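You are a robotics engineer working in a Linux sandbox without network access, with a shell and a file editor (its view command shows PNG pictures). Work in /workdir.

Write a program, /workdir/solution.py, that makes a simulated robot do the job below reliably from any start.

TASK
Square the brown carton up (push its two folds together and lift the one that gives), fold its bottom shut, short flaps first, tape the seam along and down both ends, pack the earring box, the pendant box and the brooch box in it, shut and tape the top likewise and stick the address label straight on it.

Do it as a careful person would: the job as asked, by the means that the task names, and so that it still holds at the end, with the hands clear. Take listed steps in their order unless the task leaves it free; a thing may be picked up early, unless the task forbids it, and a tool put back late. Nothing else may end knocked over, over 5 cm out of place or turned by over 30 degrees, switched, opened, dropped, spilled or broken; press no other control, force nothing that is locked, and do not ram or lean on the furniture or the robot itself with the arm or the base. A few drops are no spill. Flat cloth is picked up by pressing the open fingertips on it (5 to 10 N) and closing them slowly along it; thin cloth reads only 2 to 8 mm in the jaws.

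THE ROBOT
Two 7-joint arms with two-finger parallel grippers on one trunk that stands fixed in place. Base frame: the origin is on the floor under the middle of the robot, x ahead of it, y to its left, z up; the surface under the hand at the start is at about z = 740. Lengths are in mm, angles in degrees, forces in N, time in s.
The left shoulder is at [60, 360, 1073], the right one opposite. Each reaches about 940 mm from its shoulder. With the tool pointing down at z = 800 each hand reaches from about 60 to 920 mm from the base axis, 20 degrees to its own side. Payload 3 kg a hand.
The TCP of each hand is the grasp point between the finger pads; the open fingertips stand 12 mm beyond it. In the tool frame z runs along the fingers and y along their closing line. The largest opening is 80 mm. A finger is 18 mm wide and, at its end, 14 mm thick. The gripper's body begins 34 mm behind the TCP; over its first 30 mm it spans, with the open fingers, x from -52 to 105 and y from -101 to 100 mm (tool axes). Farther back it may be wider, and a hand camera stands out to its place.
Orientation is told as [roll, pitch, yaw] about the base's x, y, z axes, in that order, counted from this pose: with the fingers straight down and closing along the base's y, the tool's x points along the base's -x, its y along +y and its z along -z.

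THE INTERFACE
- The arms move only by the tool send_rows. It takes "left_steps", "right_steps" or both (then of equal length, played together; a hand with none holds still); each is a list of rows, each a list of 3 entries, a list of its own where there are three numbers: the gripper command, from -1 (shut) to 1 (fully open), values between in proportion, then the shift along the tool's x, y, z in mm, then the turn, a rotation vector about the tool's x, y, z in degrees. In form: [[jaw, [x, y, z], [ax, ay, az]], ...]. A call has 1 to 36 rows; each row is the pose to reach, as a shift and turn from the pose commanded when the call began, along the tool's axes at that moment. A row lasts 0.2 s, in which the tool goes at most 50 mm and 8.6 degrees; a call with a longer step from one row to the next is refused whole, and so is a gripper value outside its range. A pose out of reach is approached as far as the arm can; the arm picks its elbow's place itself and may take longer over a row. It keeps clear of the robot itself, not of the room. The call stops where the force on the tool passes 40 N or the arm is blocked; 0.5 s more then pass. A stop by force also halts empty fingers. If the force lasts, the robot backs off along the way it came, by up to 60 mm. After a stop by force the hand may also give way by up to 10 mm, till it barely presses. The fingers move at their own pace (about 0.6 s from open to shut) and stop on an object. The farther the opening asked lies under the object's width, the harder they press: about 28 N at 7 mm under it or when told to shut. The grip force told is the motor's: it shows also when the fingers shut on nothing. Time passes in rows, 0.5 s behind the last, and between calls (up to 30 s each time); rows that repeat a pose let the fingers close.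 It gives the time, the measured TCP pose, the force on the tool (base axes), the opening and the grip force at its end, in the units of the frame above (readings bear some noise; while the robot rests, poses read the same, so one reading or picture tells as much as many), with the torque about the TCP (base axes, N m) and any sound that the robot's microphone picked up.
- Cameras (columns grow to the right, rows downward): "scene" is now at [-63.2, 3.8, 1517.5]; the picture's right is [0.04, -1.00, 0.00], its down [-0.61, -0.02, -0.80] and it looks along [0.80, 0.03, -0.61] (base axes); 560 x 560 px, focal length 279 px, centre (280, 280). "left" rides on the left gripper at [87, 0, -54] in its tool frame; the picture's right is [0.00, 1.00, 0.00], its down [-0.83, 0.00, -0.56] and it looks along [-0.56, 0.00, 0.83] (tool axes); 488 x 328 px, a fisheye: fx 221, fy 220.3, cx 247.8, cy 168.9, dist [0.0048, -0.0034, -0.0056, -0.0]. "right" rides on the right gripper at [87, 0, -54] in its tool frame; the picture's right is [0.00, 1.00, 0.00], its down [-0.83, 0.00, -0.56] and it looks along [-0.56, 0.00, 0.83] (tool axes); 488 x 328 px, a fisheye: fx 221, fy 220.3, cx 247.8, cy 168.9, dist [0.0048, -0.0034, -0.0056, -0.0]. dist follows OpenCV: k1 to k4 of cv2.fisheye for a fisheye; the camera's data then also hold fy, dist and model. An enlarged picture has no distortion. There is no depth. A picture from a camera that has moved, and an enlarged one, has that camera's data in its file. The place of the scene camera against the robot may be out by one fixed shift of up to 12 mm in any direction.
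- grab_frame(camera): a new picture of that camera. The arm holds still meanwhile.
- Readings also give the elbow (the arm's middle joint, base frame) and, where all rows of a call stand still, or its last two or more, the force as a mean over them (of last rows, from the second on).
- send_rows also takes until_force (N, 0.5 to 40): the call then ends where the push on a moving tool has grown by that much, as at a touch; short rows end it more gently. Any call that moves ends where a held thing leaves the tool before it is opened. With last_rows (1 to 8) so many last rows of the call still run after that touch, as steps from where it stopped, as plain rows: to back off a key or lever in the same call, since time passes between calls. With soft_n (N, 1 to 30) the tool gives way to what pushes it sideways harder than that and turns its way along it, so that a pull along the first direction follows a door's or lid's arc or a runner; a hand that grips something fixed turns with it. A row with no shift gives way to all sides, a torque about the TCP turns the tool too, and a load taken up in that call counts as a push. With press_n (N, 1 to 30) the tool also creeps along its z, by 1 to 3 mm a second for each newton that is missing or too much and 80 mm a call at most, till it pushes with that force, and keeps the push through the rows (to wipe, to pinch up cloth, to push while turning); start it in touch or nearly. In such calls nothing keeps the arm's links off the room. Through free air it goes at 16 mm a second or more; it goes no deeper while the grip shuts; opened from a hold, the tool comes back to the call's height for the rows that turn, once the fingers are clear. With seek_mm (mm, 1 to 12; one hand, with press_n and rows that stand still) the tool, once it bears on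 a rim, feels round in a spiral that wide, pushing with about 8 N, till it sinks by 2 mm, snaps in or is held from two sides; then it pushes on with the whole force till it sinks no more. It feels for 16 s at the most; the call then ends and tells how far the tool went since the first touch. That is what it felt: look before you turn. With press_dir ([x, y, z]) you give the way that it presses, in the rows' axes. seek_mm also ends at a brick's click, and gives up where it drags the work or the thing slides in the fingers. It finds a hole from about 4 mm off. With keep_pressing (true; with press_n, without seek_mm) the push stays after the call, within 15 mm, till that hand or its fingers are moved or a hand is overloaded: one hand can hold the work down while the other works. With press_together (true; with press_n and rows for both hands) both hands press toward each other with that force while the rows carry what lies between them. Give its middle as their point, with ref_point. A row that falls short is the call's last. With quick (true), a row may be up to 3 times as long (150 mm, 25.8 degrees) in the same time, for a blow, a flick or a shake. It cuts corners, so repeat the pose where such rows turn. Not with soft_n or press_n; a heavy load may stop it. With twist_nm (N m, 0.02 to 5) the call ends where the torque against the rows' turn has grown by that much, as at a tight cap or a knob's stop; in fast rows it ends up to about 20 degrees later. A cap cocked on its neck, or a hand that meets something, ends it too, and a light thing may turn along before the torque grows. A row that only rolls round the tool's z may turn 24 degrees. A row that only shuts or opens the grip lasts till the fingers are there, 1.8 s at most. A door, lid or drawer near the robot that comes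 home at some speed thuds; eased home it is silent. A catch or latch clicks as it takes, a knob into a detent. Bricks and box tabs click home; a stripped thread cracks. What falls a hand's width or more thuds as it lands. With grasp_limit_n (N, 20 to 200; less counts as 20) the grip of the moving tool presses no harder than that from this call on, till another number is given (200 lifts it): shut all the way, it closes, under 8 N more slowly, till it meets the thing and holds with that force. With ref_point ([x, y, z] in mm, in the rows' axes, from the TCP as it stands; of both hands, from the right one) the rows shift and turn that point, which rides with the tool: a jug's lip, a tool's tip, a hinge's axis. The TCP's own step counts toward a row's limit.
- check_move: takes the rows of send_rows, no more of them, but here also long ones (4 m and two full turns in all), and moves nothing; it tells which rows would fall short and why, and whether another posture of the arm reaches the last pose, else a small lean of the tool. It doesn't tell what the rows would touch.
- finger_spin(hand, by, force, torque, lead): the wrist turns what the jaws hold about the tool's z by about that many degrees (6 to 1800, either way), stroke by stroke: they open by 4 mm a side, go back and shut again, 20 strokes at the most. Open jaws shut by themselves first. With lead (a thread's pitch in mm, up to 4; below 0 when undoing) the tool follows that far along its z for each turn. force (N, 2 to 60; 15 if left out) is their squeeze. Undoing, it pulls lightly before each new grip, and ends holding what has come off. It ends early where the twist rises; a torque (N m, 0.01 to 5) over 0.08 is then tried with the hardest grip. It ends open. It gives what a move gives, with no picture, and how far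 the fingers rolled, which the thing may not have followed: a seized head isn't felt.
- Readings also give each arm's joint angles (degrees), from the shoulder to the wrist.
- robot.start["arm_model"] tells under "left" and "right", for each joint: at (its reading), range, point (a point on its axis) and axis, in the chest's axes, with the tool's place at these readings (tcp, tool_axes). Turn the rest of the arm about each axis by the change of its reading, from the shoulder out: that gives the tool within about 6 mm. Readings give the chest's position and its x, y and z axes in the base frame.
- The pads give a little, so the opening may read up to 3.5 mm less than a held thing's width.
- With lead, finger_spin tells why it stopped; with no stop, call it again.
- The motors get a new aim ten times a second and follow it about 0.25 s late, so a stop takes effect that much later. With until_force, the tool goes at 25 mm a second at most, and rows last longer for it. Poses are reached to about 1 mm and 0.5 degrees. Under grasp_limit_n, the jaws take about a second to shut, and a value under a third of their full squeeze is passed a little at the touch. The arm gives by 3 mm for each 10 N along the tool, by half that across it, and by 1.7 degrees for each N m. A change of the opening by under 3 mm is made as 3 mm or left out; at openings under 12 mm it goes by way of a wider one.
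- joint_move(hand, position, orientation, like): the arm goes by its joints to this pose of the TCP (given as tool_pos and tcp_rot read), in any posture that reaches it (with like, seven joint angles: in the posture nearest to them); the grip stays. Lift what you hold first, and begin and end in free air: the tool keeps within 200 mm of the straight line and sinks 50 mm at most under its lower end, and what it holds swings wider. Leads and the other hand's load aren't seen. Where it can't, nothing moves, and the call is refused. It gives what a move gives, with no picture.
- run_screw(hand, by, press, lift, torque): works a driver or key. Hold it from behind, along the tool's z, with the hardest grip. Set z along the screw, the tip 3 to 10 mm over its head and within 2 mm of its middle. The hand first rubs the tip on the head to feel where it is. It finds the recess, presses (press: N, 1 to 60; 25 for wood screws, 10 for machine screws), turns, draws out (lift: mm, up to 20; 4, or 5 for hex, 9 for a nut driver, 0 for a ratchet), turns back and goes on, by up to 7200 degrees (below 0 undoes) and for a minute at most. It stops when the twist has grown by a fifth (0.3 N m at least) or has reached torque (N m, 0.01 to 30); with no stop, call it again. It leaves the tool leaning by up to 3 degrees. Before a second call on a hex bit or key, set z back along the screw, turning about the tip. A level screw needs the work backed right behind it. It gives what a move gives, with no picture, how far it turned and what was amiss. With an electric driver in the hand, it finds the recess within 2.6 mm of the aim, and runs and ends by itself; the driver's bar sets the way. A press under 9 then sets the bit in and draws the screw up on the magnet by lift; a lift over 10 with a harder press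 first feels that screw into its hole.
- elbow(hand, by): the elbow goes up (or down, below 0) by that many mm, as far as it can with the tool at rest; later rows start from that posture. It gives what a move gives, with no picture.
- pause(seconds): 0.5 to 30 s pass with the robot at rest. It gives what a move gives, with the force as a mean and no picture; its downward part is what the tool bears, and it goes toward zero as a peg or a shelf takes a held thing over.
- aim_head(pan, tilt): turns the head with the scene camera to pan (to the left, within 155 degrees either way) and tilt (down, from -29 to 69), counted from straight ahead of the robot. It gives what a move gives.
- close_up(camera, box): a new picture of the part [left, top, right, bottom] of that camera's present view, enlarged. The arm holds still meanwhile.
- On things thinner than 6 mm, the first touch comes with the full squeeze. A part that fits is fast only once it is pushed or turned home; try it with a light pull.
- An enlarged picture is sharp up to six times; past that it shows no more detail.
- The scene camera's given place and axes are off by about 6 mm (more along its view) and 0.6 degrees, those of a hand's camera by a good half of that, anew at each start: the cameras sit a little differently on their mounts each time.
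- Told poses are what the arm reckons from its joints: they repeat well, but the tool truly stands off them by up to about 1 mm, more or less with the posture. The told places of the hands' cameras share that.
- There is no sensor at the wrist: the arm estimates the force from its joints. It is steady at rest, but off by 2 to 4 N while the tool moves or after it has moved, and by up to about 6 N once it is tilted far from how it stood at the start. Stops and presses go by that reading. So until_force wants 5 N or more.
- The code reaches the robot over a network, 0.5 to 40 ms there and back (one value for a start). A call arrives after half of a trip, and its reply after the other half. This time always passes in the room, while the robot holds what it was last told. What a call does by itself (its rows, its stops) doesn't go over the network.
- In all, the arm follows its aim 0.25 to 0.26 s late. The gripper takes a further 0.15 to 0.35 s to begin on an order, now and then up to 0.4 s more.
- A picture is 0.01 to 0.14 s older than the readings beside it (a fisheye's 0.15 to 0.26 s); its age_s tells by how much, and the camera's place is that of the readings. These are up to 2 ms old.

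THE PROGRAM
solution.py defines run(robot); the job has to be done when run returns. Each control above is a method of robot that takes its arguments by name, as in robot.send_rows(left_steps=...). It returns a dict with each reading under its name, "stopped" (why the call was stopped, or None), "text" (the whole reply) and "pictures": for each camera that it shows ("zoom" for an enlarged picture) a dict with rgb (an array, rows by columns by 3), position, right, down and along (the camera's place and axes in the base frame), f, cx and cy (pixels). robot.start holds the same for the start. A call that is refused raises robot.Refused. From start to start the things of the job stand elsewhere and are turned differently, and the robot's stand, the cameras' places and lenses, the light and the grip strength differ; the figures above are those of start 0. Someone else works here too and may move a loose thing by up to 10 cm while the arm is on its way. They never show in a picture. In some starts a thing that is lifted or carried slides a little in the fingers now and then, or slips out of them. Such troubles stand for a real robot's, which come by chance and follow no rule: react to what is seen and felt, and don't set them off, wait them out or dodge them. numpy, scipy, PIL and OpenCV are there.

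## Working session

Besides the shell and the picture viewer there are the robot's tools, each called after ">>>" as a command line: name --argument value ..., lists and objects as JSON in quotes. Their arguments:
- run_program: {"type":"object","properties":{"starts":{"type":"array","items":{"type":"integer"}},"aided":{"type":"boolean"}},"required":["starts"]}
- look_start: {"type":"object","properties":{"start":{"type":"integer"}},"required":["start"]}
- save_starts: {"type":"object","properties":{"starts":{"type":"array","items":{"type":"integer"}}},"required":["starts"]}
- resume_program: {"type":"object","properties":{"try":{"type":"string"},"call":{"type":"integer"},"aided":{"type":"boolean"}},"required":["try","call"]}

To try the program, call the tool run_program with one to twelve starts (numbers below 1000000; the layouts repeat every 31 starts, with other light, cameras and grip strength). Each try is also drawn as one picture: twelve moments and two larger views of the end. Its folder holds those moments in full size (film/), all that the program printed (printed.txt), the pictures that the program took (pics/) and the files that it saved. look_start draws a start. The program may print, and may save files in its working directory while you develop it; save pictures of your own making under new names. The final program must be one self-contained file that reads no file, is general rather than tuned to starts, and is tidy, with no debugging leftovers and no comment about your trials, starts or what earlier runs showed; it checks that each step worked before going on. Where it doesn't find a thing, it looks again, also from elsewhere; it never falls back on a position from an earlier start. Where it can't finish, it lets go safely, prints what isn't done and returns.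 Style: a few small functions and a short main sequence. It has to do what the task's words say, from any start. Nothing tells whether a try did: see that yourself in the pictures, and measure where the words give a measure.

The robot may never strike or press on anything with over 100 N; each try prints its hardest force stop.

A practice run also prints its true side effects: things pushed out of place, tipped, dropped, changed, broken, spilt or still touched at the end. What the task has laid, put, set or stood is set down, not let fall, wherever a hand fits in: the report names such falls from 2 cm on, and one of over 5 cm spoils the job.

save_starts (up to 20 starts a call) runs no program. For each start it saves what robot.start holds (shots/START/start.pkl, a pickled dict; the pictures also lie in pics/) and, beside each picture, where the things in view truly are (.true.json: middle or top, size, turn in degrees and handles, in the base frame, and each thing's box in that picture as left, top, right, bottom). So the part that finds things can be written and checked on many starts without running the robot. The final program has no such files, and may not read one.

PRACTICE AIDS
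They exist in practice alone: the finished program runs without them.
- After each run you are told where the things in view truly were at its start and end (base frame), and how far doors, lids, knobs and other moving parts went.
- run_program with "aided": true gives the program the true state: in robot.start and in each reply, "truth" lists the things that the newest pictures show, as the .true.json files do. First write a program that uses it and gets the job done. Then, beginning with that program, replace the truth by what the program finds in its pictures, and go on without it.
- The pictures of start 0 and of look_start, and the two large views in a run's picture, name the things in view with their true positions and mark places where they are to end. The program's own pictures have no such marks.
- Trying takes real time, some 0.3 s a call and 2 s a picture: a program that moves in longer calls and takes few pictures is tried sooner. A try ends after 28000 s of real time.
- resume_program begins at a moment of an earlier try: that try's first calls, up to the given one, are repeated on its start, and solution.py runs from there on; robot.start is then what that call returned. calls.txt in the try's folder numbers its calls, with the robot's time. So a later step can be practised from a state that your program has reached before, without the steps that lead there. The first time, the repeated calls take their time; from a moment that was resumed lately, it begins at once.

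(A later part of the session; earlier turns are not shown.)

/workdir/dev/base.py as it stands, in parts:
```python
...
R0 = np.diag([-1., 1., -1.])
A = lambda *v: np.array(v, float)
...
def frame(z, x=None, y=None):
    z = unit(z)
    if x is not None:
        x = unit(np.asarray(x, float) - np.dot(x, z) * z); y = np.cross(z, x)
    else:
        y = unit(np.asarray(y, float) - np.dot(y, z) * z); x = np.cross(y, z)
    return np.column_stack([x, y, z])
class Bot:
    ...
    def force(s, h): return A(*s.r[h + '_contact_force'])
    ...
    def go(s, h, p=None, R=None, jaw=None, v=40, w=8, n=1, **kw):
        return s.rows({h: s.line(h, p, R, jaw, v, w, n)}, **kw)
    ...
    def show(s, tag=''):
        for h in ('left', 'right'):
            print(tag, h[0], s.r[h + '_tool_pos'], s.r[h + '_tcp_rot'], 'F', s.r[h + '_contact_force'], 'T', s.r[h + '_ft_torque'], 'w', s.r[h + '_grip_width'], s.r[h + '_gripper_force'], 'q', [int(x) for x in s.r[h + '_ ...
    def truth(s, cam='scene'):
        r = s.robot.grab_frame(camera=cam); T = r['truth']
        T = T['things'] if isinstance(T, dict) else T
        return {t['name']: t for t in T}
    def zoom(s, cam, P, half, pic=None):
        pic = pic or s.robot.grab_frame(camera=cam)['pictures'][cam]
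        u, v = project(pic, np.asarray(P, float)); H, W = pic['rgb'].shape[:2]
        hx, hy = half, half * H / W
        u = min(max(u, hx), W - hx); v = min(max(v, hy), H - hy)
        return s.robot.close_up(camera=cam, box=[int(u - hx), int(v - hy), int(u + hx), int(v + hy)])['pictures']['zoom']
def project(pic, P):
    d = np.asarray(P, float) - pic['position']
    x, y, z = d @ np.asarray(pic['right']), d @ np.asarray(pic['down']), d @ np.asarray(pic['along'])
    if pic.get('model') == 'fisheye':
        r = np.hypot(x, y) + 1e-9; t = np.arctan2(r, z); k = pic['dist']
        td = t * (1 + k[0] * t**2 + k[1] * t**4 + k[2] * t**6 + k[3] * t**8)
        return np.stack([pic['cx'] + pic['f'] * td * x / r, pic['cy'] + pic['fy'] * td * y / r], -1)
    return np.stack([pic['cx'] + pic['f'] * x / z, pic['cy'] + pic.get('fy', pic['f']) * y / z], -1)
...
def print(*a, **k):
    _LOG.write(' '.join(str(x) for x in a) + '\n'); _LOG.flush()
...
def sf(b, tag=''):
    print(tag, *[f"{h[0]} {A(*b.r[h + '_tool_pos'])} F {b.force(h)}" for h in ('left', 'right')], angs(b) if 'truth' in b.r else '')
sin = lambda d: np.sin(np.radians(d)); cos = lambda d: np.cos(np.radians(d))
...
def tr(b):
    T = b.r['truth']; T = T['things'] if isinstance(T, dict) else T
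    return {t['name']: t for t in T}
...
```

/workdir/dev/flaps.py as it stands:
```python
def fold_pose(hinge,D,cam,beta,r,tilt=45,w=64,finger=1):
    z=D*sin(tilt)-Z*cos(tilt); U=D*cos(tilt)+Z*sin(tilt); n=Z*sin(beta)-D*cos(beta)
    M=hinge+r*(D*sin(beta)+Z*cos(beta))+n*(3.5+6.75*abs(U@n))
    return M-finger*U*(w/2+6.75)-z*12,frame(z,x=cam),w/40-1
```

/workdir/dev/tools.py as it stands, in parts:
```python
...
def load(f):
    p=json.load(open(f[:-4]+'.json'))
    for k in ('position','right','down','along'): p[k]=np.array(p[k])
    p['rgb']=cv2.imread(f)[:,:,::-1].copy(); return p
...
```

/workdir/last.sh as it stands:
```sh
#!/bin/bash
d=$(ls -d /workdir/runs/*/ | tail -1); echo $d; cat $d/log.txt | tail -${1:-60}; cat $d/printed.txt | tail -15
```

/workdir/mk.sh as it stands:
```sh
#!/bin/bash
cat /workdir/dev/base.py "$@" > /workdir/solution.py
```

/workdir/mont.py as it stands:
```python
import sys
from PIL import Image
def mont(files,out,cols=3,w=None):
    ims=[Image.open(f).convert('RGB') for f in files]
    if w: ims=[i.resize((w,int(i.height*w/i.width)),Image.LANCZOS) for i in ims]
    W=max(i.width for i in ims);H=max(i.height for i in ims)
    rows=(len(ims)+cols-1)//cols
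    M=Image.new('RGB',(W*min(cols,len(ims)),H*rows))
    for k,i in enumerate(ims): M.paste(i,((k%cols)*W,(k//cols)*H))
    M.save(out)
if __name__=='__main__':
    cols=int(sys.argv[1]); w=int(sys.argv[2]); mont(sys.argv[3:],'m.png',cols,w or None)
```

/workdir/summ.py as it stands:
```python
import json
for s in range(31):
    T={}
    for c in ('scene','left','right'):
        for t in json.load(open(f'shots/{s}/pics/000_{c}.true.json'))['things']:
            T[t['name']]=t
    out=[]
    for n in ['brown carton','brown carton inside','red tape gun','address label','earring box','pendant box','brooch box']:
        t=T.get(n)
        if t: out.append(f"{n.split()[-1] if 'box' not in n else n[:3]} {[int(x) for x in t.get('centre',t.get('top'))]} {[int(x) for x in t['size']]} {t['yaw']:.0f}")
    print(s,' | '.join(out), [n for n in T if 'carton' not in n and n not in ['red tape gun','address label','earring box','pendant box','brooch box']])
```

View /workdir/start0/pics/000_scene.png

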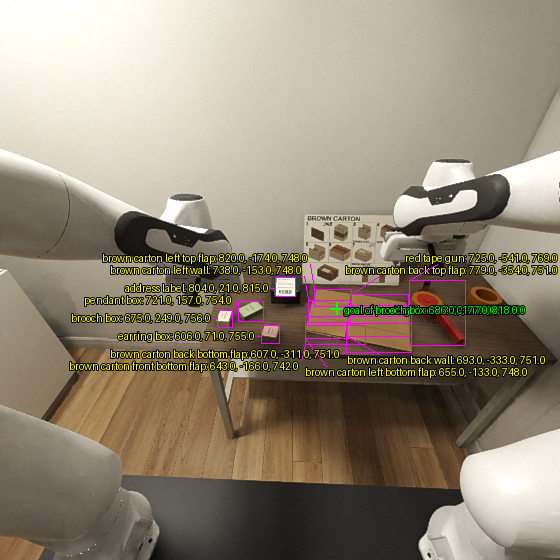

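```bash
cd /workdir && python3 - <<'E'
import json,glob
t=json.load(open(glob.glob('shots/21/pics/*scene*.true.json')[0]))
T=t['things'] if isinstance(t,dict) else t
for x in T:
    if 'flap' not in x['name'] and 'wall' not in x['name']: print(x)
E
cat dev/e6.py; tail -5 runs/023_start21/calls.txt
```

```text
{'name': 'brown carton', 'centre': [643.0, -160.0, 742.0], 'size': [220.0, 101.0, 4.0], 'yaw': -92.0, 'tilt': 0, 'foot_top_z': [740.0, 743.0]}
{'name': 'earring box', 'centre': [590.0, 136.0, 755.0], 'size': [52.0, 52.0, 30.0], 'yaw': 4.0, 'tilt': 0, 'foot_top_z': [740.0, 770.0], 'box': [264, 325, 278, 340]}
{'name': 'brown carton inside', 'top': [598.0, -158.0, 818.0], 'size': [208.0, 138.0], 'yaw': -92.0}
{'name': 'pendant box', 'centre': [768.0, 72.0, 754.0], 'size': [52.0, 85.0, 28.0], 'yaw': -57.0, 'tilt': 0, 'foot_top_z': [740.0, 768.0], 'box': [282, 296, 300, 314]}
{'name': 'brooch box', 'centre': [768.0, 191.0, 756.0], 'size': [56.0, 45.0, 32.0], 'yaw': -169.0, 'tilt': 0, 'foot_top_z': [740.0, 772.0], 'box': [261, 296, 271, 309]}
{'name': 'address label', 'centre': [873.0, 54.0, 815.0], 'size': [76.0, 114.0, 0.0], 'yaw': -94.0, 'tilt': 0, 'foot_top_z': [814.0, 816.0], 'box': [287, 273, 306, 289]}
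{'name': 'label feeder', 'centre': [899.0, 52.0, 777.0], 'size': [120.0, 118.0, 75.0], 'yaw': -94.0, 'tilt': 0, 'foot_top_z': [740.0, 815.0], 'box': [284, 270, 311, 297]}
def gunpose(roller,T,tilt,gu=-182):
    u=-Z*cos(tilt)-T*sin(tilt); a=np.cross(Z,T)
    w=np.cross(a,u)
    R=frame(-a,x=-u); return roller+u*gu+w*36,R
def run(robot):
    b=Bot(robot)
    T=b.truth(); g=T['red tape gun']; print(g)
    u=A(cos(g['yaw']),sin(g['yaw']),0); w=np.cross(Z,u)
    hp=A(*g['handles'][0])+u*53; R=frame(-Z,x=-u)
    b.go('right',hp+Z*150,R,jaw=0.3); b.go('right',hp+Z*30); b.go('right',hp,v=10)
    b.go('right',jaw=-1,n=5); b.show('grip')
    b.take(robot.pause(seconds=1)); b.show('grip')
    b.go('right',hp+Z*30,v=8); b.take(robot.pause(seconds=1)); b.show('lift'); print(b.truth()['red tape gun'])
    b.go('right',hp+Z*200,v=25); b.take(robot.pause(seconds=1)); b.show('lift'); print(b.truth()['red tape gun'])
    b.zoom('scene',hp+Z*200+u*50,60)
    Tn=A(-1,0,0)
    b.go('right',*gunpose(A(740,-290,860),Tn,20)); b.take(robot.pause(seconds=1)); b.show('up'); print(b.truth()['red tape gun'])
    b.zoom('scene',A(700,-290,900),80)
    robot.grab_frame(camera='right')
156 219.5 s send_rows
157 222.4 s send_rows
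158 222.5 s grab_frame
159 222.5 s close_up
160 222.6 s grab_frame
```

```bash
cd /workdir && ls runs/023_start21 runs/023_start21/pics | head -40; grep -l "tape gun" runs/023_start21/* runs/023_start21/pics/* shots/21/pics/* 2>/dev/null; python3 summ.py | sed -n 20,24p
```

```text
runs/023_start21:
calls.txt
film
film.png
log.txt
pics
printed.txt
solution.py

runs/023_start21/pics:
144_scene.json
144_scene.png
175_scene.json
175_scene.png
176_zoom.json
176_zoom.png
192_scene.json
192_scene.png
193_zoom.json
193_zoom.png
194_right.json
194_right.png
runs/023_start21/printed.txt
runs/023_start21/solution.py
19 carton [667, -108, 742] [220, 101, 4] -96 | inside [623, -103, 818] [208, 138] -96 | gun [760, -494, 769] [307, 125, 58] 13 | label [801, 240, 815] [76, 114, 0] -79 | ear [712, 117, 755] [52, 52, 30] -134 | pen [626, 237, 754] [52, 85, 28] -95 | bro [585, 345, 756] [56, 45, 32] -108 []
20 carton [650, -164, 742] [220, 101, 4] -91 | inside [605, -164, 818] [208, 138] -91 | label [841, 148, 815] [76, 114, 0] -83 | ear [621, 175, 755] [52, 52, 30] 40 | pen [736, 119, 754] [52, 85, 28] -112 | bro [718, 1, 756] [56, 45, 32] -144 ['label feeder']
21 carton [643, -160, 742] [220, 101, 4] -92 | inside [598, -158, 818] [208, 138] -92 | label [873, 54, 815] [76, 114, 0] -94 | ear [590, 136, 755] [52, 52, 30] 4 | pen [768, 72, 754] [52, 85, 28] -57 | bro [768, 191, 756] [56, 45, 32] -169 ['label feeder']
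22 inside [670, -270, 818] [208, 138] -90 | label [840, -15, 815] [76, 114, 0] -90 | ear [738, 62, 755] [52, 52, 30] -22 | pen [629, -19, 754] [52, 85, 28] -85 | bro [609, -111, 756] [56, 45, 32] -82 []
23 carton [705, -203, 742] [220, 101, 4] -77 | inside [661, -213, 818] [208, 138] -77 | label [838, 142, 815] [76, 114, 0] -83 | ear [758, -5, 755] [52, 52, 30] 154 | pen [696, 188, 754] [52, 85, 28] -93 | bro [877, -12, 756] [56, 45, 32] 0 ['label feeder']
```

View /workdir/runs/023_start21/pics/194_right.png

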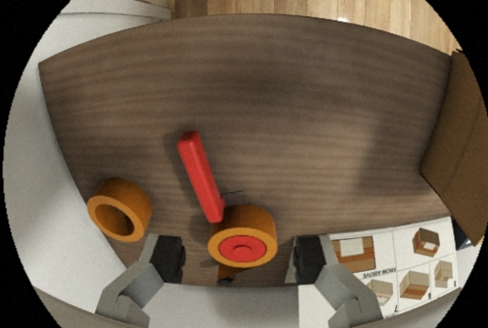

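```bash
cd /workdir && cat > dev/e13.py <<'E'
def gunpose(roller,T,tilt,gu=-182):
    u=-Z*cos(tilt)-T*sin(tilt); a=np.cross(Z,T)
    w=np.cross(a,u)
    R=frame(-a,x=-u); return roller+u*gu+w*36,R
def run(robot):
    b=Bot(robot)
    b.cmd['left']=(b.cmd['left'][0]-Z*7,b.cmd['left'][1])
    b.go('right',A(520,-640,1050))
    g=b.truth()['red tape gun']; print(g)
    u=A(cos(g['yaw']),sin(g['yaw']),0); w=np.cross(Z,u)
    hp=A(*g['handles'][0])+u*53; R=frame(-Z,x=-u)
    b.go('right',hp+Z*70,R); b.go('right',hp,v=15)
    b.go('right',jaw=-1,n=5); b.go('right',hp+Z*30,v=8);b.go('right',hp+Z*250,v=25); b.truth(); sf(b)
    O=A(638,-179,917); X=A(cos(-2),sin(-2),0); Y=np.cross(Z,X)
    b.go('right',*gunpose(O+X*150-Y*150+Z*50,-X,0)); b.show()
    print(b.truth())
    b.zoom('scene',O+X*50,70)
E
./mk.sh dev/flaps.py dev/e13.py
```

```text
(no output)
```

>>> resume_program --try "runs/023_start21" --call 160 --aided true

```text
start 21: the program crashed; ended at 224 s after 2 calls; force stops 0; side effects: carton back bottom is still touched; carton front bottom is still touched; picture: runs/024_start21/film.png
truly, at the start (base frame, mm): brown carton middle [643.0, -160.0, 742.0], turned -92.0 degrees; earring box middle [590.0, 136.0, 755.0], turned 4.0 degrees; brown carton inside top [598.0, -158.0, 818.0], turned -92.0 degrees; pendant box middle [768.0, 72.0, 754.0], turned -57.0 degrees; brooch box middle [768.0, 191.0, 756.0], turned -169.0 degrees; address label middle [873.0, 54.0, 815.0], turned -94.0 degrees; brown carton back bottom flap middle [548.0, -306.0, 751.0], turned to 0.0 degrees (shut 90.0, open 0.0); brown carton back wall middle [637.0, -310.0, 751.0], turned to 178.0 degrees (shut 90.0, open 0.0); brown carton front bottom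 flap middle [554.0, -156.0, 742.0], turned to 0.0 degrees (shut 90.0, open 0.0); brown carton left bottom flap middle [559.0, -121.0, 748.0], turned to 0.0 degrees (shut 90.0, open 0.0); brown carton left wall middle [644.0, -125.0, 748.0], turned to 2.0 degrees (shut 90.0, open 0.0); brown carton back top flap middle [725.0, -313.0, 751.0], turned to 0.0 degrees (shut 90.0, open 0.0); brown carton front top flap middle [731.0, -164.0, 742.0], turned to 0.0 degrees (shut 90.0, open 0.0); brown carton left top flap middle [729.0, -128.0, 748.0], turned to 0.0 degrees (shut 90.0, open 0.0); label feeder middle [899.0, 52.0, 777.0], turned -94.0 degrees
truly, at the end (base frame, mm): brown carton middle [633.0, -256.0, 866.0], turned -2.0 degrees; earring box middle [590.0, 136.0, 755.0], turned 4.0 degrees; brown carton inside top [636.0, -180.0, 911.0], turned -2.0 degrees; pendant box middle [768.0, 72.0, 754.0], turned -57.0 degrees; brooch box middle [768.0, 191.0, 756.0], turned -169.0 degrees; address label middle [873.0, 54.0, 815.0], turned -94.0 degrees; brown carton left bottom flap middle [565.0, -178.0, 913.0], turned to 90.0 degrees (shut 90.0, open 0.0); brown carton left wall middle [527.0, -175.0, 866.0], turned to 88.2 degrees (shut 90.0, open 0.0); brown carton front bottom flap middle [635.0, -218.0, 917.0], turned to 90.3 degrees (shut 90.0, open 0.0); brown carton back bottom flap middle [642.0, -141.0, 917.0], turned to 90.3 degrees (shut 90.0, open 0.0); brown carton back wall middle [644.0, -103.0, 866.0], turned to 91.8 degrees (shut 90.0, open 0.0); brown carton left top flap middle [527.0, -175.0, 781.0], turned to 0.0 degrees (shut 90.0, open 0.0); brown carton right bottom flap middle [712.0, -182.0, 913.0], turned to 90.1 degrees (shut 90.0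, open 0.0); brown carton front top flap middle [633.0, -255.0, 778.0], turned to 1.2 degrees (shut 90.0, open 0.0); brown carton back top flap middle [644.0, -103.0, 778.0], turned to 0.2 degrees (shut 90.0, open 0.0); brown carton right wall middle [750.0, -184.0, 866.0], turned to 88.2 degrees (shut 90.0, open 0.0)
truly, parts that move: brown carton back bottom flap turns from 90 (shut) to 0 (open) degrees: 0 at the start, 0 to 90.3 on the way, 90.3 at the end; brown carton back wall turns from 90 (shut) to 0 (open) degrees: 178 at the start, 90.7 to 178 on the way, 91.8 at the end; brown carton front bottom flap turns from 90 (shut) to 0 (open) degrees: 0 at the start, 0 to 90.3 on the way, 90.3 at the end; brown carton left bottom flap turns from 90 (shut) to 0 (open) degrees: 0 at the start, 0 to 160.7 on the way, 90 at the end; brown carton left wall turns from 90 (shut) to 0 (open) degrees: 2 at the start, 2 to 89.2 on the way, 88.2 at the end; brown carton back top flap turns from 90 (shut) to 0 (open) degrees: 0 at the start, 0 to 0.2 on the way, 0.2 at the end; brown carton front top flap turns from 90 (shut) to 0 (open) degrees: 0 at the start, -0.7 to 1.5 on the way, 1.2 at the end; brown carton left top flap turns from 90 (shut) to 0 (open) degrees: 0 at the start, 0 to 0 on the way, 0 at the end
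Traceback (most recent call last):
  File "solution.py", line 117, in run
    g=b.truth()['red tape gun']; print(g)
      ~~~~~~~~~^^^^^^^^^^^^^^^^
KeyError: 'red tape gun'
```

```bash
cd /workdir && ./last.sh; ls $(ls -d runs/*/ | tail -1)pics; tail -2 $(ls -d runs/*/ | tail -1)calls.txt
```

```text
/workdir/runs/024_start21/
Traceback (most recent call last):
  File "solution.py", line 117, in run
    g=b.truth()['red tape gun']; print(g)
      ~~~~~~~~~^^^^^^^^^^^^^^^^
KeyError: 'red tape gun'
197_right.json
197_right.png
199_scene.json
199_scene.png
161 224.1 s send_rows
162 224.1 s grab_frame
```

View /workdir/runs/024_start21/pics/199_scene.png

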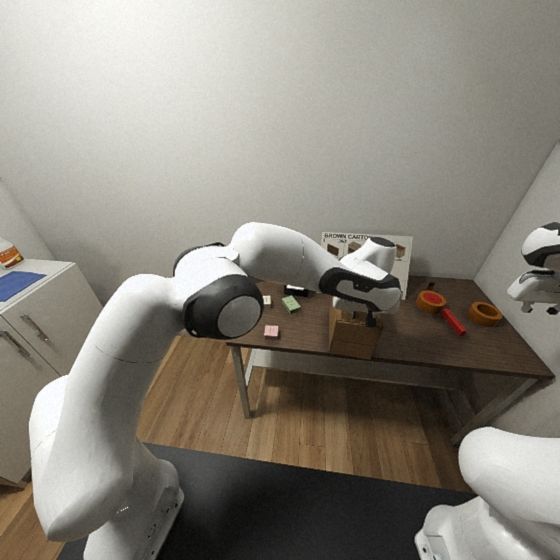

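```bash
cd /workdir && cat > dev/vis0.py <<'E'
def topview(pic, z, x0, x1, y0, y1, s=1.0):
    """picture laid on the plane z; pixel (row, col) = (x0 + row/s, y0 + col/s)"""
    x, y = np.meshgrid(np.arange(x0, x1, 1 / s), np.arange(y0, y1, 1 / s), indexing='ij')
    m = (project(pic, np.stack([x, y, np.full_like(x, z)], -1)) - 0.5).astype(np.float32)
    return cv2.remap(pic['rgb'], m[..., 0], m[..., 1], cv2.INTER_LINEAR).astype(float)
def blobs(mask, x0, y0, s=1.0, least=50):
    n, lab = cv2.connectedComponents(mask.astype(np.uint8))
    out = [np.argwhere(lab == k) / s + [x0, y0] for k in range(1, n)]
    return sorted([p for p in out if len(p) / s / s > least], key=lambda p: -len(p))
def see_gun(pic):
    out = {}
    for key, z in (('handle', 785), ('hub', 798)):
        im = topview(pic, z, 480, 1020, -800, -330)
        red = (im[..., 0] > 2.3 * im[..., 1]) & (im[..., 0] > 2.0 * im[..., 2]) & (im[..., 0] > 50)
        red = cv2.morphologyEx(red.astype(np.uint8), cv2.MORPH_OPEN, np.ones((5, 5), np.uint8))
        for p in blobs(red, 480, -800, least=600):
            c = p.mean(0); w, v = np.linalg.eigh(np.cov(p.T))
            if (w[1] > 5 * w[0]) == (key == 'handle') and key not in out: out[key] = (c, v[:, 1] * np.sign(v[0, 1]), np.sqrt(w * 12))
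    return out
E
cat > dev/e13.py <<'E'
def gunpose(roller,T,tilt,gu=-182):
    u=-Z*cos(tilt)-T*sin(tilt); a=np.cross(Z,T)
    w=np.cross(a,u)
    R=frame(-a,x=-u); return roller+u*gu+w*36,R
def run(robot):
    b=Bot(robot)
    b.cmd['left']=(b.cmd['left'][0]-Z*7,b.cmd['left'][1])
    b.go('right',A(680,-550,1020))
    g=see_gun(robot.grab_frame(camera='right')['pictures']['right']); print(g)
    c,u,_=g['handle']; u=A(*u,0); R=frame(-Z,x=-u)
    b.go('right',A(*c,1000)+u*60,R)
    g=see_gun(robot.grab_frame(camera='right')['pictures']['right']); print(g)
    c,u,_=g['handle']; u=A(*u,0); R=frame(-Z,x=-u); hub=A(*g['hub'][0],0); c=A(*c,0); print(np.degrees(np.arctan2(u[1],u[0])),(hub-c)@u,(hub-c)@np.cross(Z,u))
    hp=c+u*((hub-c)@u-77)+Z*769
    b.go('right',hp+Z*70,R); b.go('right',hp,v=15)
    b.go('right',jaw=-1,n=5); b.go('right',hp+Z*30,v=8);b.go('right',hp+Z*250,v=25); b.truth(); sf(b)
    O=A(638,-179,917); X=A(cos(-2),sin(-2),0); Y=np.cross(Z,X)
    b.go('right',*gunpose(O+X*150-Y*150+Z*50,-X,0)); b.show()
    print(b.truth().get('red tape gun'))
    b.zoom('scene',O+X*50,70)
E
./mk.sh dev/flaps.py dev/vis0.py dev/e13.py
```

```text
(no output)
```

>>> resume_program --try "runs/023_start21" --call 160 --aided true

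```text
start 21: the program ran to its end; ended at 236 s after 14 calls; force stops 0; side effects: carton back bottom is still touched; carton front bottom is still touched; tape gun is still touched; picture: runs/025_start21/film.png
truly, at the start (base frame, mm): brown carton middle [643.0, -160.0, 742.0], turned -92.0 degrees; earring box middle [590.0, 136.0, 755.0], turned 4.0 degrees; brown carton inside top [598.0, -158.0, 818.0], turned -92.0 degrees; pendant box middle [768.0, 72.0, 754.0], turned -57.0 degrees; brooch box middle [768.0, 191.0, 756.0], turned -169.0 degrees; address label middle [873.0, 54.0, 815.0], turned -94.0 degrees; brown carton back bottom flap middle [548.0, -306.0, 751.0], turned to 0.0 degrees (shut 90.0, open 0.0); brown carton back wall middle [637.0, -310.0, 751.0], turned to 178.0 degrees (shut 90.0, open 0.0); brown carton front bottom flap middle [554.0, -156.0, 742.0], turned to 0.0 degrees (shut 90.0, open 0.0); brown carton left bottom flap middle [559.0, -121.0, 748.0], turned to 0.0 degrees (shut 90.0, open 0.0); brown carton left wall middle [644.0, -125.0, 748.0], turned to 2.0 degrees (shut 90.0, open 0.0); brown carton back top flap middle [725.0, -313.0, 751.0], turned to 0.0 degrees (shut 90.0, open 0.0); brown carton front top flap middle [731.0, -164.0, 742.0], turned to 0.0 degrees (shut 90.0, open 0.0); brown carton left top flap middle [729.0, -128.0, 748.0], turned to 0.0 degrees (shut 90.0, open 0.0); label feeder middle [899.0, 52.0, 777.0], turned -94.0 degrees
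truly, at the end (base frame, mm): brown carton middle [633.0, -256.0, 866.0], turned -2.0 degrees; earring box middle [590.0, 136.0, 755.0], turned 4.0 degrees; brown carton inside top [636.0, -179.0, 911.0], turned -2.0 degrees; pendant box middle [768.0, 72.0, 754.0], turned -57.0 degrees; brooch box middle [768.0, 191.0, 756.0], turned -169.0 degrees; address label middle [873.0, 54.0, 815.0], turned -94.0 degrees; brown carton left bottom flap middle [565.0, -177.0, 913.0], turned to 90.0 degrees (shut 90.0, open 0.0); red tape gun middle [823.0, -567.0, 1027.0], turned 5.0 degrees; brown carton left wall middle [527.0, -175.0, 866.0], turned to 88.2 degrees (shut 90.0, open 0.0); brown carton front bottom flap middle [635.0, -218.0, 917.0], turned to 90.3 degrees (shut 90.0, open 0.0); brown carton back bottom flap middle [642.0, -141.0, 917.0], turned to 90.3 degrees (shut 90.0, open 0.0); brown carton back wall middle [644.0, -103.0, 866.0], turned to 91.8 degrees (shut 90.0, open 0.0); brown carton left top flap middle [527.0, -175.0, 781.0], turned to 0.0 degrees (shut 90.0, open 0.0); brown carton right bottom flap middle [712.0, -181.0, 913.0], turned to 90.1 degrees (shut 90.0, open 0.0); brown carton front top flap middle [633.0, -255.0, 778.0], turned to 1.0 degrees (shut 90.0, open 0.0); brown carton back top flap middle [644.0, -103.0, 778.0], turned to 0.4 degrees (shut 90.0, open 0.0)
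truly, parts that move: brown carton back bottom flap turns from 90 (shut) to 0 (open) degrees: 0 at the start, 0 to 90.3 on the way, 90.3 at the end; brown carton back wall turns from 90 (shut) to 0 (open) degrees: 178 at the start, 91.8 to 178 on the way, 91.8 at the end; brown carton front bottom flap turns from 90 (shut) to 0 (open) degrees: 0 at the start, 0 to 90.3 on the way, 90.3 at the end; brown carton left bottom flap turns from 90 (shut) to 0 (open) degrees: 0 at the start, 0 to 90 on the way, 90 at the end; brown carton left wall turns from 90 (shut) to 0 (open) degrees: 2 at the start, 2 to 88.2 on the way, 88.2 at the end; brown carton back top flap turns from 90 (shut) to 0 (open) degrees: 0 at the start, 0 to 0.5 on the way, 0.4 at the end; brown carton front top flap turns from 90 (shut) to 0 (open) degrees: 0 at the start, 0 to 1 on the way, 1 at the end; brown carton left top flap turns from 90 (shut) to 0 (open) degrees: 0 at the start, 0 to 0 on the way, 0 at the end
```

```bash
cd /workdir && ./last.sh; ls $(ls -d runs/*/ | tail -1)pics; tail -2 $(ls -d runs/*/ | tail -1)calls.txt
```

```text
/workdir/runs/025_start21/
{'handle': (array([ 733. , -617.1]), array([1. , 0.2]), array([ 27.5, 134.8])), 'hub': (array([ 851.2, -570.1]), array([0.6, 0.8]), array([64.2, 64.6]))}
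{'handle': (array([ 737.3, -619.9]), array([1. , 0.2]), array([ 20.1, 127.7])), 'hub': (array([ 852. , -570.8]), array([ 1., -0.]), array([64.4, 64.6]))}
11.394389234909777 122.14383168044506 25.526780851942437
 l [ 554.7 -182.3  930.5] F [-3.5  0.5 17.5] r [ 781.4 -610.1 1018.4] F [-0.2 -0.3 -3.1] Bb=90 Fb=90 Lb=90 Lw=88 Rb=90 [([633, -256, 866], -2.0, 90)]
STOP  far as the arm can: row 2 (row 2: the arm is stretched; short by 11.0 mm and 5.0 degrees)
 l [554.7, -182.3, 930.5] [-0.2, -0.1, 0.3] F [-2.8, 0.4, 17.2] T [0.15, -0.03, 0.02] w 40.4 0.6 q [40, 41, 10, 78, -7, 60, 51]
 r [783.2, -587.7, 1028.7] [6.2, 5.4, 5.4] F [1.5, -0.7, -1.2] T [-0.06, 0.25, -0.05] w 22.0 43.1 q [-21, 59, 9, 31, -4, 97, -21]
{'name': 'red tape gun', 'centre': [823.0, -567.0, 1027.0], 'size': [307.0, 125.0, 58.0], 'yaw': 5.0, 'tilt': 8, 'foot_top_z': [976.0, 1078.0], 'handles': [[732.0, -593.0, 1035.0]]}
198_right.json
198_right.png
200_right.json
200_right.png
202_right.json
202_right.png
208_scene.json
208_scene.png
210_scene.json
210_scene.png
211_scene.json
211_scene.png
212_zoom.json
212_zoom.png
173 235.6 s grab_frame
174 235.6 s close_up
```

```bash
cd /workdir && ls runs/017_start0/pics/*.png; cat runs/017_start0/log.txt | cut -c1-230; python3 mont.py 3 400 runs/017_start0/pics/*zoom.png
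```

```text
runs/017_start0/pics/021_scene.png
runs/017_start0/pics/022_scene.png
runs/017_start0/pics/033_left.png
runs/017_start0/pics/034_zoom.png
runs/017_start0/pics/043_left.png
runs/017_start0/pics/044_zoom.png
runs/017_start0/pics/045_scene.png
runs/017_start0/pics/046_zoom.png
runs/017_start0/pics/047_scene.png
runs/017_start0/pics/054_left.png
runs/017_start0/pics/055_zoom.png
runs/017_start0/pics/059_left.png
runs/017_start0/pics/060_zoom.png
runs/017_start0/pics/061_scene.png
runs/017_start0/pics/065_left.png
runs/017_start0/pics/066_zoom.png
runs/017_start0/pics/067_scene.png
runs/017_start0/pics/068_scene.png
runs/017_start0/pics/069_zoom.png
above [ 761.1 -289.3  958.7] [91.1, 70.1, 1.1] F [ 0.8 -1.2 -6. ] T [0.32, -0.01, 0.1] w 22.0 | L [-0.2  0.9  9.1] [[743.0, -290.0, 1008.0]] [760.0, 1091.0] [] []
766 [ 760.6 -289.3  949.2] [91.1, 70.2, 1.1] F [ 1.5 -2.1 -5.2] T [0.03, 0.24, 0.25] w 22.0 | L [-0.6  1.   8.9] [[743.0, -290.0, 998.0]] [750.0, 1082.0] [] []
763 [ 760.7 -289.3  947.4] [90.9, 70.0, 1.0] F [ 1.4 -2.4 -3.6] T [0.17, 0.12, 0.31] w 22.0 | L [0.  0.6 8.5] [[743.0, -290.0, 996.0]] [749.0, 1080.0] [] []
760 [ 761.1 -289.1  947.3] [90.7, 69.7, 0.8] F [ 1.1 -1.8  3.2] T [-0.01, -0.08, 0.18] w 22.0 | L [0.7 0.3 7.8] [[743.0, -289.0, 996.0]] [749.0, 1080.0] [] []
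757 [ 761.5 -288.9  946.8] [90.8, 69.5, 0.9] F [-0.9 -2.   9.1] T [-0.08, -0.13, 0.17] w 22.0 | L [1.1 0.2 7.7] [[743.0, -289.0, 996.0]] [748.0, 1080.0] [] []
785 [ 757.  -289.4  946.6] [91.0, 68.8, 1.0] F [ 3.5 -0.7  4.7] T [0.07, -0.36, 0.36] w 22.0 | L [-0.2  0.9  8.5] [[738.0, -290.0, 995.0]] [748.0, 1080.0] [] []
780 [ 752.2 -289.2  946.7] [90.9, 68.9, 0.9] F [ 2.7 -1.1  3.3] T [0.09, -0.3, 0.15] w 22.0 | L [0.2 0.  8.2] [[733.0, -290.0, 995.0]] [748.0, 1080.0] [] []
770 [ 742.5 -289.   946.7] [90.9, 68.8, 0.9] F [ 2.8 -2.2  4.7] T [0.24, -0.57, 0.3] w 22.0 | L [0.1 0.5 7.7] [[723.0, -289.0, 995.0]] [748.0, 1080.0] [] []
750 [ 721.9 -288.8  946.7] [90.8, 68.8, 0.9] F [ 4.3 -0.4  5.1] T [0.25, -0.52, 0.33] w 22.0 | L [0.7 0.6 7.6] [[703.0, -289.0, 995.0]] [749.0, 1080.0] [] []
720 [ 692.  -289.2  946.3] [90.7, 68.4, 0.8] F [ 2.4 -1.9  6.5] T [0.24, -0.49, 0.38] w 22.0 | L [-0.3  0.7  8.4] [[672.0, -290.0, 995.0]] [749.0, 1080.0] [] []
690 [ 662.4 -288.6  946.4] [90.5, 68.6, 0.5] F [ 5.6 -1.6  6.1] T [0.05, -0.47, 0.4] w 22.0 | L [-0.4  1.7  8.7] [[643.0, -289.0, 995.0]] [749.0, 1080.0] [] []
660 [ 632.4 -289.   946.5] [90.5, 68.5, 0.4] F [ 4.2 -0.5  5.8] T [0.27, -0.44, 0.47] w 22.0 | L [-0.2  0.8  7.9] [[613.0, -289.0, 995.0]] [749.0, 1080.0] [] []
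t: 40.5
left_tool_pos: [725.7, -149.8, 764.7]
left_tcp_rot: [-0.3, -26.8, -89.7]
left_contact_force: [-0.2, 0.8, 7.9]
left_ft_torque: [0.24, 0.21, 0.02]
left_grip_width: 79.7
left_gripper_force: 0.0
left_joint angles: [23.8, 81.7, 25.3, 39.7, -1.1, 47.5, -64.1]
left_elbow: [342.1, 197.2, 1045.2]
right_tool_pos: [632.4, -289.0, 946.5]
right_tcp_rot: [90.5, 68.5, 0.4]
right_contact_force: [4.2, -0.5, 5.8]
right_ft_torque: [0.27, -0.44, 0.47]
right_grip_width: 22.0
right_gripper_force: 28.2
right_joint angles: [-22.4, 35.7, 8.9, 109.4, 74.7, 94.7, 13.8]
right_elbow: [296.1, -444.1, 1282.3]
right joints allow a turn about the tool's z of: [100.0, -220.0]
chest position: [-0.2, -0.1, 1073.0]
chest axes: [[1.0, 0.0, 0.0004], [0.0, 1.0, -0.0001], [-0.0004, 0.0001, 1.0]]
head pan, tilt: [2.2, 37.3]
0 [ 695.6 -289.3  947.2] [149.2, 90.0, 59.4] F [ 0.5 -0.9  7.2] T [-0.09, 0.28, 0.15] w 22.0 | L [-0.3  0.4  8.6] [[695.0, -289.0, 999.0]] [752.0, 1059.0] [] []
-10 [ 726.8 -289.6  937.1] [-90.2, 79.1, -179.9] F [ 2.6 -2.8  4.8] T [-0.16, 0.64, 0.33] w 22.0 | L [-0.8  1.1  8.7] [[737.0, -289.0, 988.0]] [731.0, 1056.0] [] []
-20 [ 755.  -289.2  921.7] [-90.0, 68.9, -179.5] F [ 1.1 -1.6  2.4] T [-0.12, 0.86, 0.37] w 22.1 | L [-1.   1.2  8.9] [[775.0, -289.0, 970.0]] [711.0, 1043.0] [] []
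-30 [ 781.3 -289.7  901.6] [-90.1, 59.0, -179.8] F [-0.4 -2.  -0.7] T [0.23, 0.86, 0.16] w 22.1 | L [-0.8  1.   8.4] [[809.0, -290.0, 946.0]] [694.0, 1021.0] [] []
-35 [ 793.  -289.5  889.8] [-89.8, 53.8, -179.9] F [ 0.2 -2.5  0.4] T [0.08, 0.87, 0.27] w 22.1 | L [-0.8  1.3  9. ] [[825.0, -289.0, 932.0]] [687.0, 1007.0] [] []
765 [ 792.8 -289.2  893.7] [-89.8, 55.1, -180.0] F [ 1.8 -2.3 -4.7] T [-0.06, -0.05, 0.1] w 22.1 | L [-1.   1.   8.8] [[824.0, -289.0, 936.0]] [689.0, 1011.0] [] []
770 [ 793.5 -288.7  898.9] [-90.4, 55.2, 179.6] F [ 3.1 -2.4 -6.2] T [0.18, -0.11, 0.4] w 22.0 | L [-2.2  2.4 10.4] [[823.0, -289.0, 942.0]] [694.0, 1017.0] [] []
780 [ 793.  -289.8  908.7] [-90.5, 55.1, 179.5] F [ 1.1 -0.8 -6.6] T [-0.07, -0.04, 0.21] w 22.0 | L [-1.3  1.4  9.1] [[823.0, -290.0, 951.0]] [703.0, 1026.0] [] []
790 [ 793.4 -289.8  918.6] [-90.5, 55.1, 179.5] F [ 0.5 -1.  -6.8] T [0.31, -0.12, 0.03] w 22.0 | L [-1.3  1.2  8.9] [[824.0, -290.0, 961.0]] [713.0, 1036.0] [] []
810 [ 792.8 -289.5  938.7] [-90.5, 55.1, 179.5] F [ 0.3 -1.5 -6.3] T [0.16, -0.12, 0.19] w 22.0 | L [-1.   1.2  9. ] [[823.0, -290.0, 982.0]] [733.0, 1057.0] [] []
830 [ 792.9 -289.4  958.8] [-90.5, 55.1, 179.5] F [ 3.1 -2.2 -6.8] T [0.27, 0.02, 0.33] w 22.0 | L [-0.9  1.1  9.1] [[823.0, -290.0, 1002.0]] [753.0, 1077.0] [] []
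```

View /workdir/m.png

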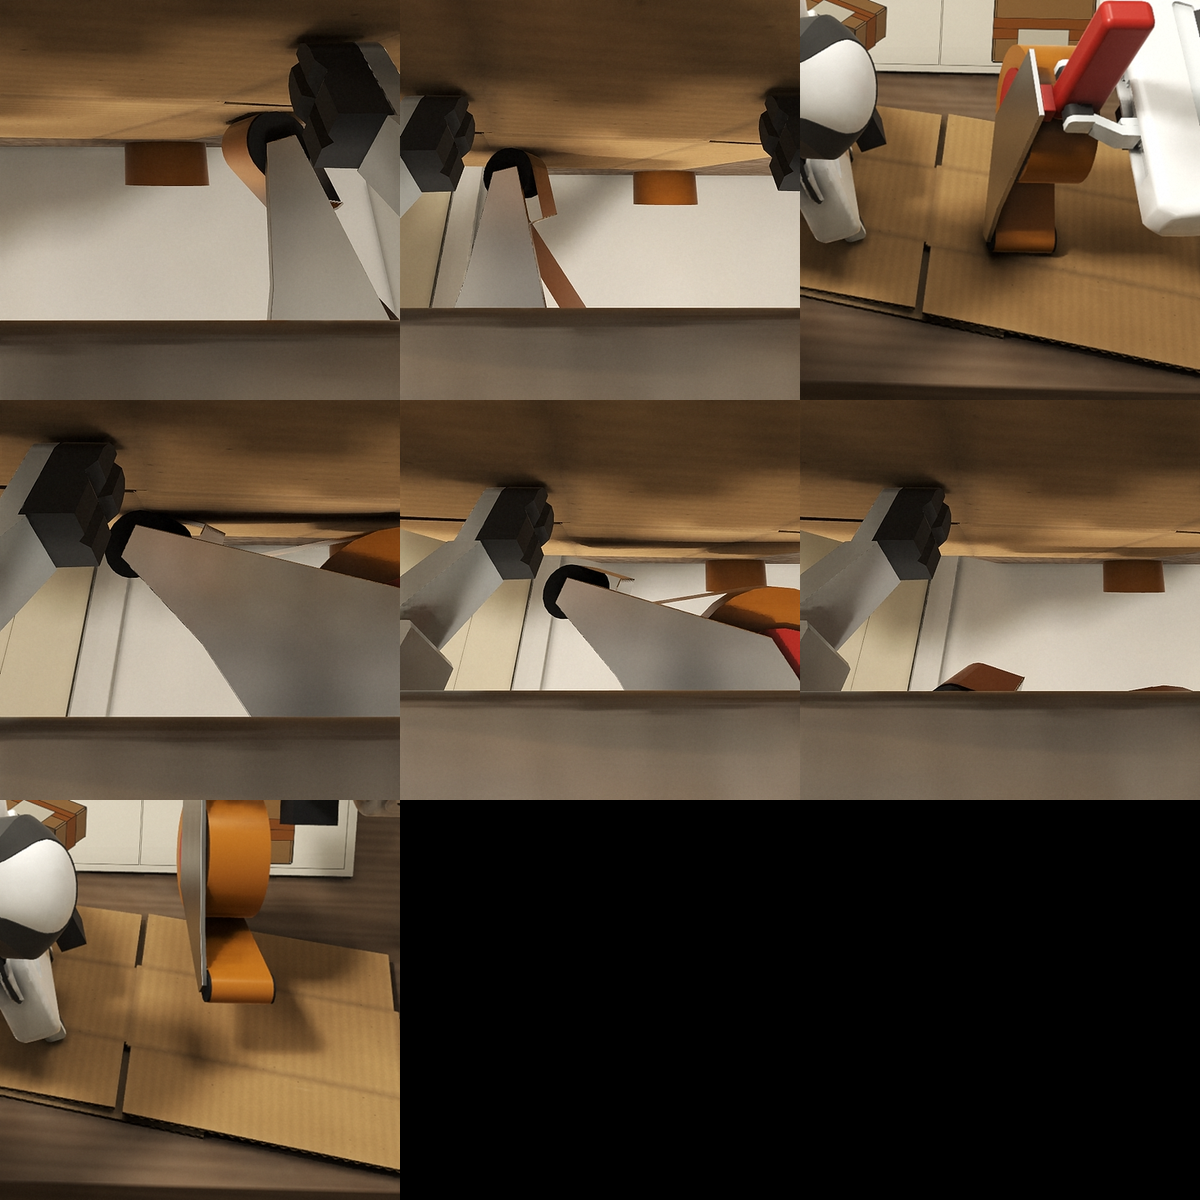

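```bash
cd /workdir && cat > dev/e14.py <<'E'
def gunpose(roller,T,tilt,gu=-182):
    u=-Z*cos(tilt)-T*sin(tilt); a=np.cross(Z,T)
    w=np.cross(a,u)
    R=frame(-a,x=-u); return roller+u*gu+w*36,R
def rep(b,tag):
    T=tr(b); g=T.get('red tape gun',{})
    print(tag,A(*b.r['right_tool_pos']),'F',b.force('right'),'T',b.r['right_ft_torque'],'w',b.r['right_grip_width'],'| L',b.force('left'),T.get('brown carton',{}).get('centre'),[l for l in b.r['text'].split('\n') if 'ound' in l or 'heard' in l],[n for n in T if 'tape' in n and 'gun' not in n])
def run(robot):
    b=Bot(robot)
    b.cmd['left']=(b.cmd['left'][0]-Z*7,b.cmd['left'][1])
    b.go('right',A(620,-520,1020),R0)
    O=A(638.5,-179.5,919); X=A(cos(-2),sin(-2),0); Y=np.cross(Z,X)
    def G(x,z,t,y=0): return gunpose(O+X*x+Z*z+Y*y,-X,t)
    b.go('right',*G(60,0,0,-200)); b.show()
    b.go('right',*G(150,-20,-10,-150)); b.show()
    b.go('right',*G(145,-50,-15,0),v=20); b.show(); b.truth()
    for x in (130,126,122,118,114):
        b.go('right',*G(x,-50,-15),v=4); rep(b,x)
    b.zoom('scene',O+X*100,50)
    for z in (-40,-25,-10,0):
        b.go('right',*G(116,z,-15),v=4); rep(b,z)
    for a in (20,45,70,90):
        b.go('right',*G(113.5+np.interp(a,[0,90],[2.5,0])*cos(a),np.interp(a,[0,90],[2.5,9])*sin(a),-15+a*.2),v=3,w=3); rep(b,('arc',a))
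    for x in (100,80,60,40):
        b.go('right',*G(x,9,3),v=6); rep(b,x)
    b.zoom('scene',O+X*60,50)
    print(b.r['text'])
E
./mk.sh dev/flaps.py dev/vis0.py dev/e14.py
cat > z.sh <<'E'
#!/bin/bash
# montage of zoom pictures of newest run
d=$(ls -d /workdir/runs/*/ | tail -1); cd /workdir; python3 mont.py ${1:-2} ${2:-560} $(ls $d/pics/*zoom.png | sort -V)
E
chmod +x z.sh
```

```text
(no output)
```

>>> resume_program --try "runs/025_start21" --call 174 --aided true

```text
start 21: the program ran to its end; ended at 268 s after 26 calls; force stops 0; side effects: carton back bottom is still touched; carton front bottom is still touched; tape gun is still touched; picture: runs/026_start21/film.png
truly, at the start (base frame, mm): brown carton middle [643.0, -160.0, 742.0], turned -92.0 degrees; earring box middle [590.0, 136.0, 755.0], turned 4.0 degrees; brown carton inside top [598.0, -158.0, 818.0], turned -92.0 degrees; pendant box middle [768.0, 72.0, 754.0], turned -57.0 degrees; brooch box middle [768.0, 191.0, 756.0], turned -169.0 degrees; address label middle [873.0, 54.0, 815.0], turned -94.0 degrees; brown carton back bottom flap middle [548.0, -306.0, 751.0], turned to 0.0 degrees (shut 90.0, open 0.0); brown carton back wall middle [637.0, -310.0, 751.0], turned to 178.0 degrees (shut 90.0, open 0.0); brown carton front bottom flap middle [554.0, -156.0, 742.0], turned to 0.0 degrees (shut 90.0, open 0.0); brown carton left bottom flap middle [559.0, -121.0, 748.0], turned to 0.0 degrees (shut 90.0, open 0.0); brown carton left wall middle [644.0, -125.0, 748.0], turned to 2.0 degrees (shut 90.0, open 0.0); brown carton back top flap middle [725.0, -313.0, 751.0], turned to 0.0 degrees (shut 90.0, open 0.0); brown carton front top flap middle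 [731.0, -164.0, 742.0], turned to 0.0 degrees (shut 90.0, open 0.0); brown carton left top flap middle [729.0, -128.0, 748.0], turned to 0.0 degrees (shut 90.0, open 0.0); label feeder middle [899.0, 52.0, 777.0], turned -94.0 degrees
truly, at the end (base frame, mm): brown carton middle [633.0, -256.0, 866.0], turned -2.0 degrees; earring box middle [590.0, 136.0, 755.0], turned 4.0 degrees; brown carton inside top [636.0, -179.0, 911.0], turned -2.0 degrees; pendant box middle [768.0, 72.0, 754.0], turned -57.0 degrees; brooch box middle [768.0, 191.0, 756.0], turned -169.0 degrees; address label middle [873.0, 54.0, 815.0], turned -94.0 degrees; brown carton left bottom flap middle [565.0, -177.0, 913.0], turned to 90.2 degrees (shut 90.0, open 0.0); red tape gun middle [725.0, -184.0, 1074.0], turned 5.0 degrees; brown carton left wall middle [527.0, -174.0, 866.0], turned to 88.2 degrees (shut 90.0, open 0.0); brown carton front bottom flap middle [635.0, -217.0, 917.0], turned to 90.3 degrees (shut 90.0, open 0.0); brown carton back bottom flap middle [642.0, -140.0, 917.0], turned to 90.3 degrees (shut 90.0, open 0.0); brown carton back wall middle [644.0, -102.0, 866.0], turned to 91.8 degrees (shut 90.0, open 0.0); brown carton left top flap middle [527.0, -174.0, 781.0], turned to 0.0 degrees (shut 90.0, open 0.0); brown carton back top flap middle [644.0, -103.0, 778.0], turned to 0.6 degrees (shut 90.0, open 0.0); brown carton right wall middle [750.0, -183.0, 866.0], turned to 88.2 degrees (shut 90.0, open 0.0); carton leaflet middle [979.0, -259.0, 873.0], turned -90.0 degrees
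truly, parts that move: brown carton back bottom flap turns from 90 (shut) to 0 (open) degrees: 0 at the start, 0 to 90.3 on the way, 90.3 at the end; brown carton back wall turns from 90 (shut) to 0 (open) degrees: 178 at the start, 91.8 to 178 on the way, 91.8 at the end; brown carton front bottom flap turns from 90 (shut) to 0 (open) degrees: 0 at the start, 0 to 90.3 on the way, 90.3 at the end; brown carton left bottom flap turns from 90 (shut) to 0 (open) degrees: 0 at the start, 0 to 90.2 on the way, 90.2 at the end; brown carton left wall turns from 90 (shut) to 0 (open) degrees: 2 at the start, 2 to 88.2 on the way, 88.2 at the end; brown carton back top flap turns from 90 (shut) to 0 (open) degrees: 0 at the start, 0 to 0.8 on the way, 0.6 at the end; brown carton front top flap turns from 90 (shut) to 0 (open) degrees: 0 at the start, 0 to 1.1 on the way, 0.7 at the end; brown carton left top flap turns from 90 (shut) to 0 (open) degrees: 0 at the start, 0 to 0 on the way, 0 at the end
```

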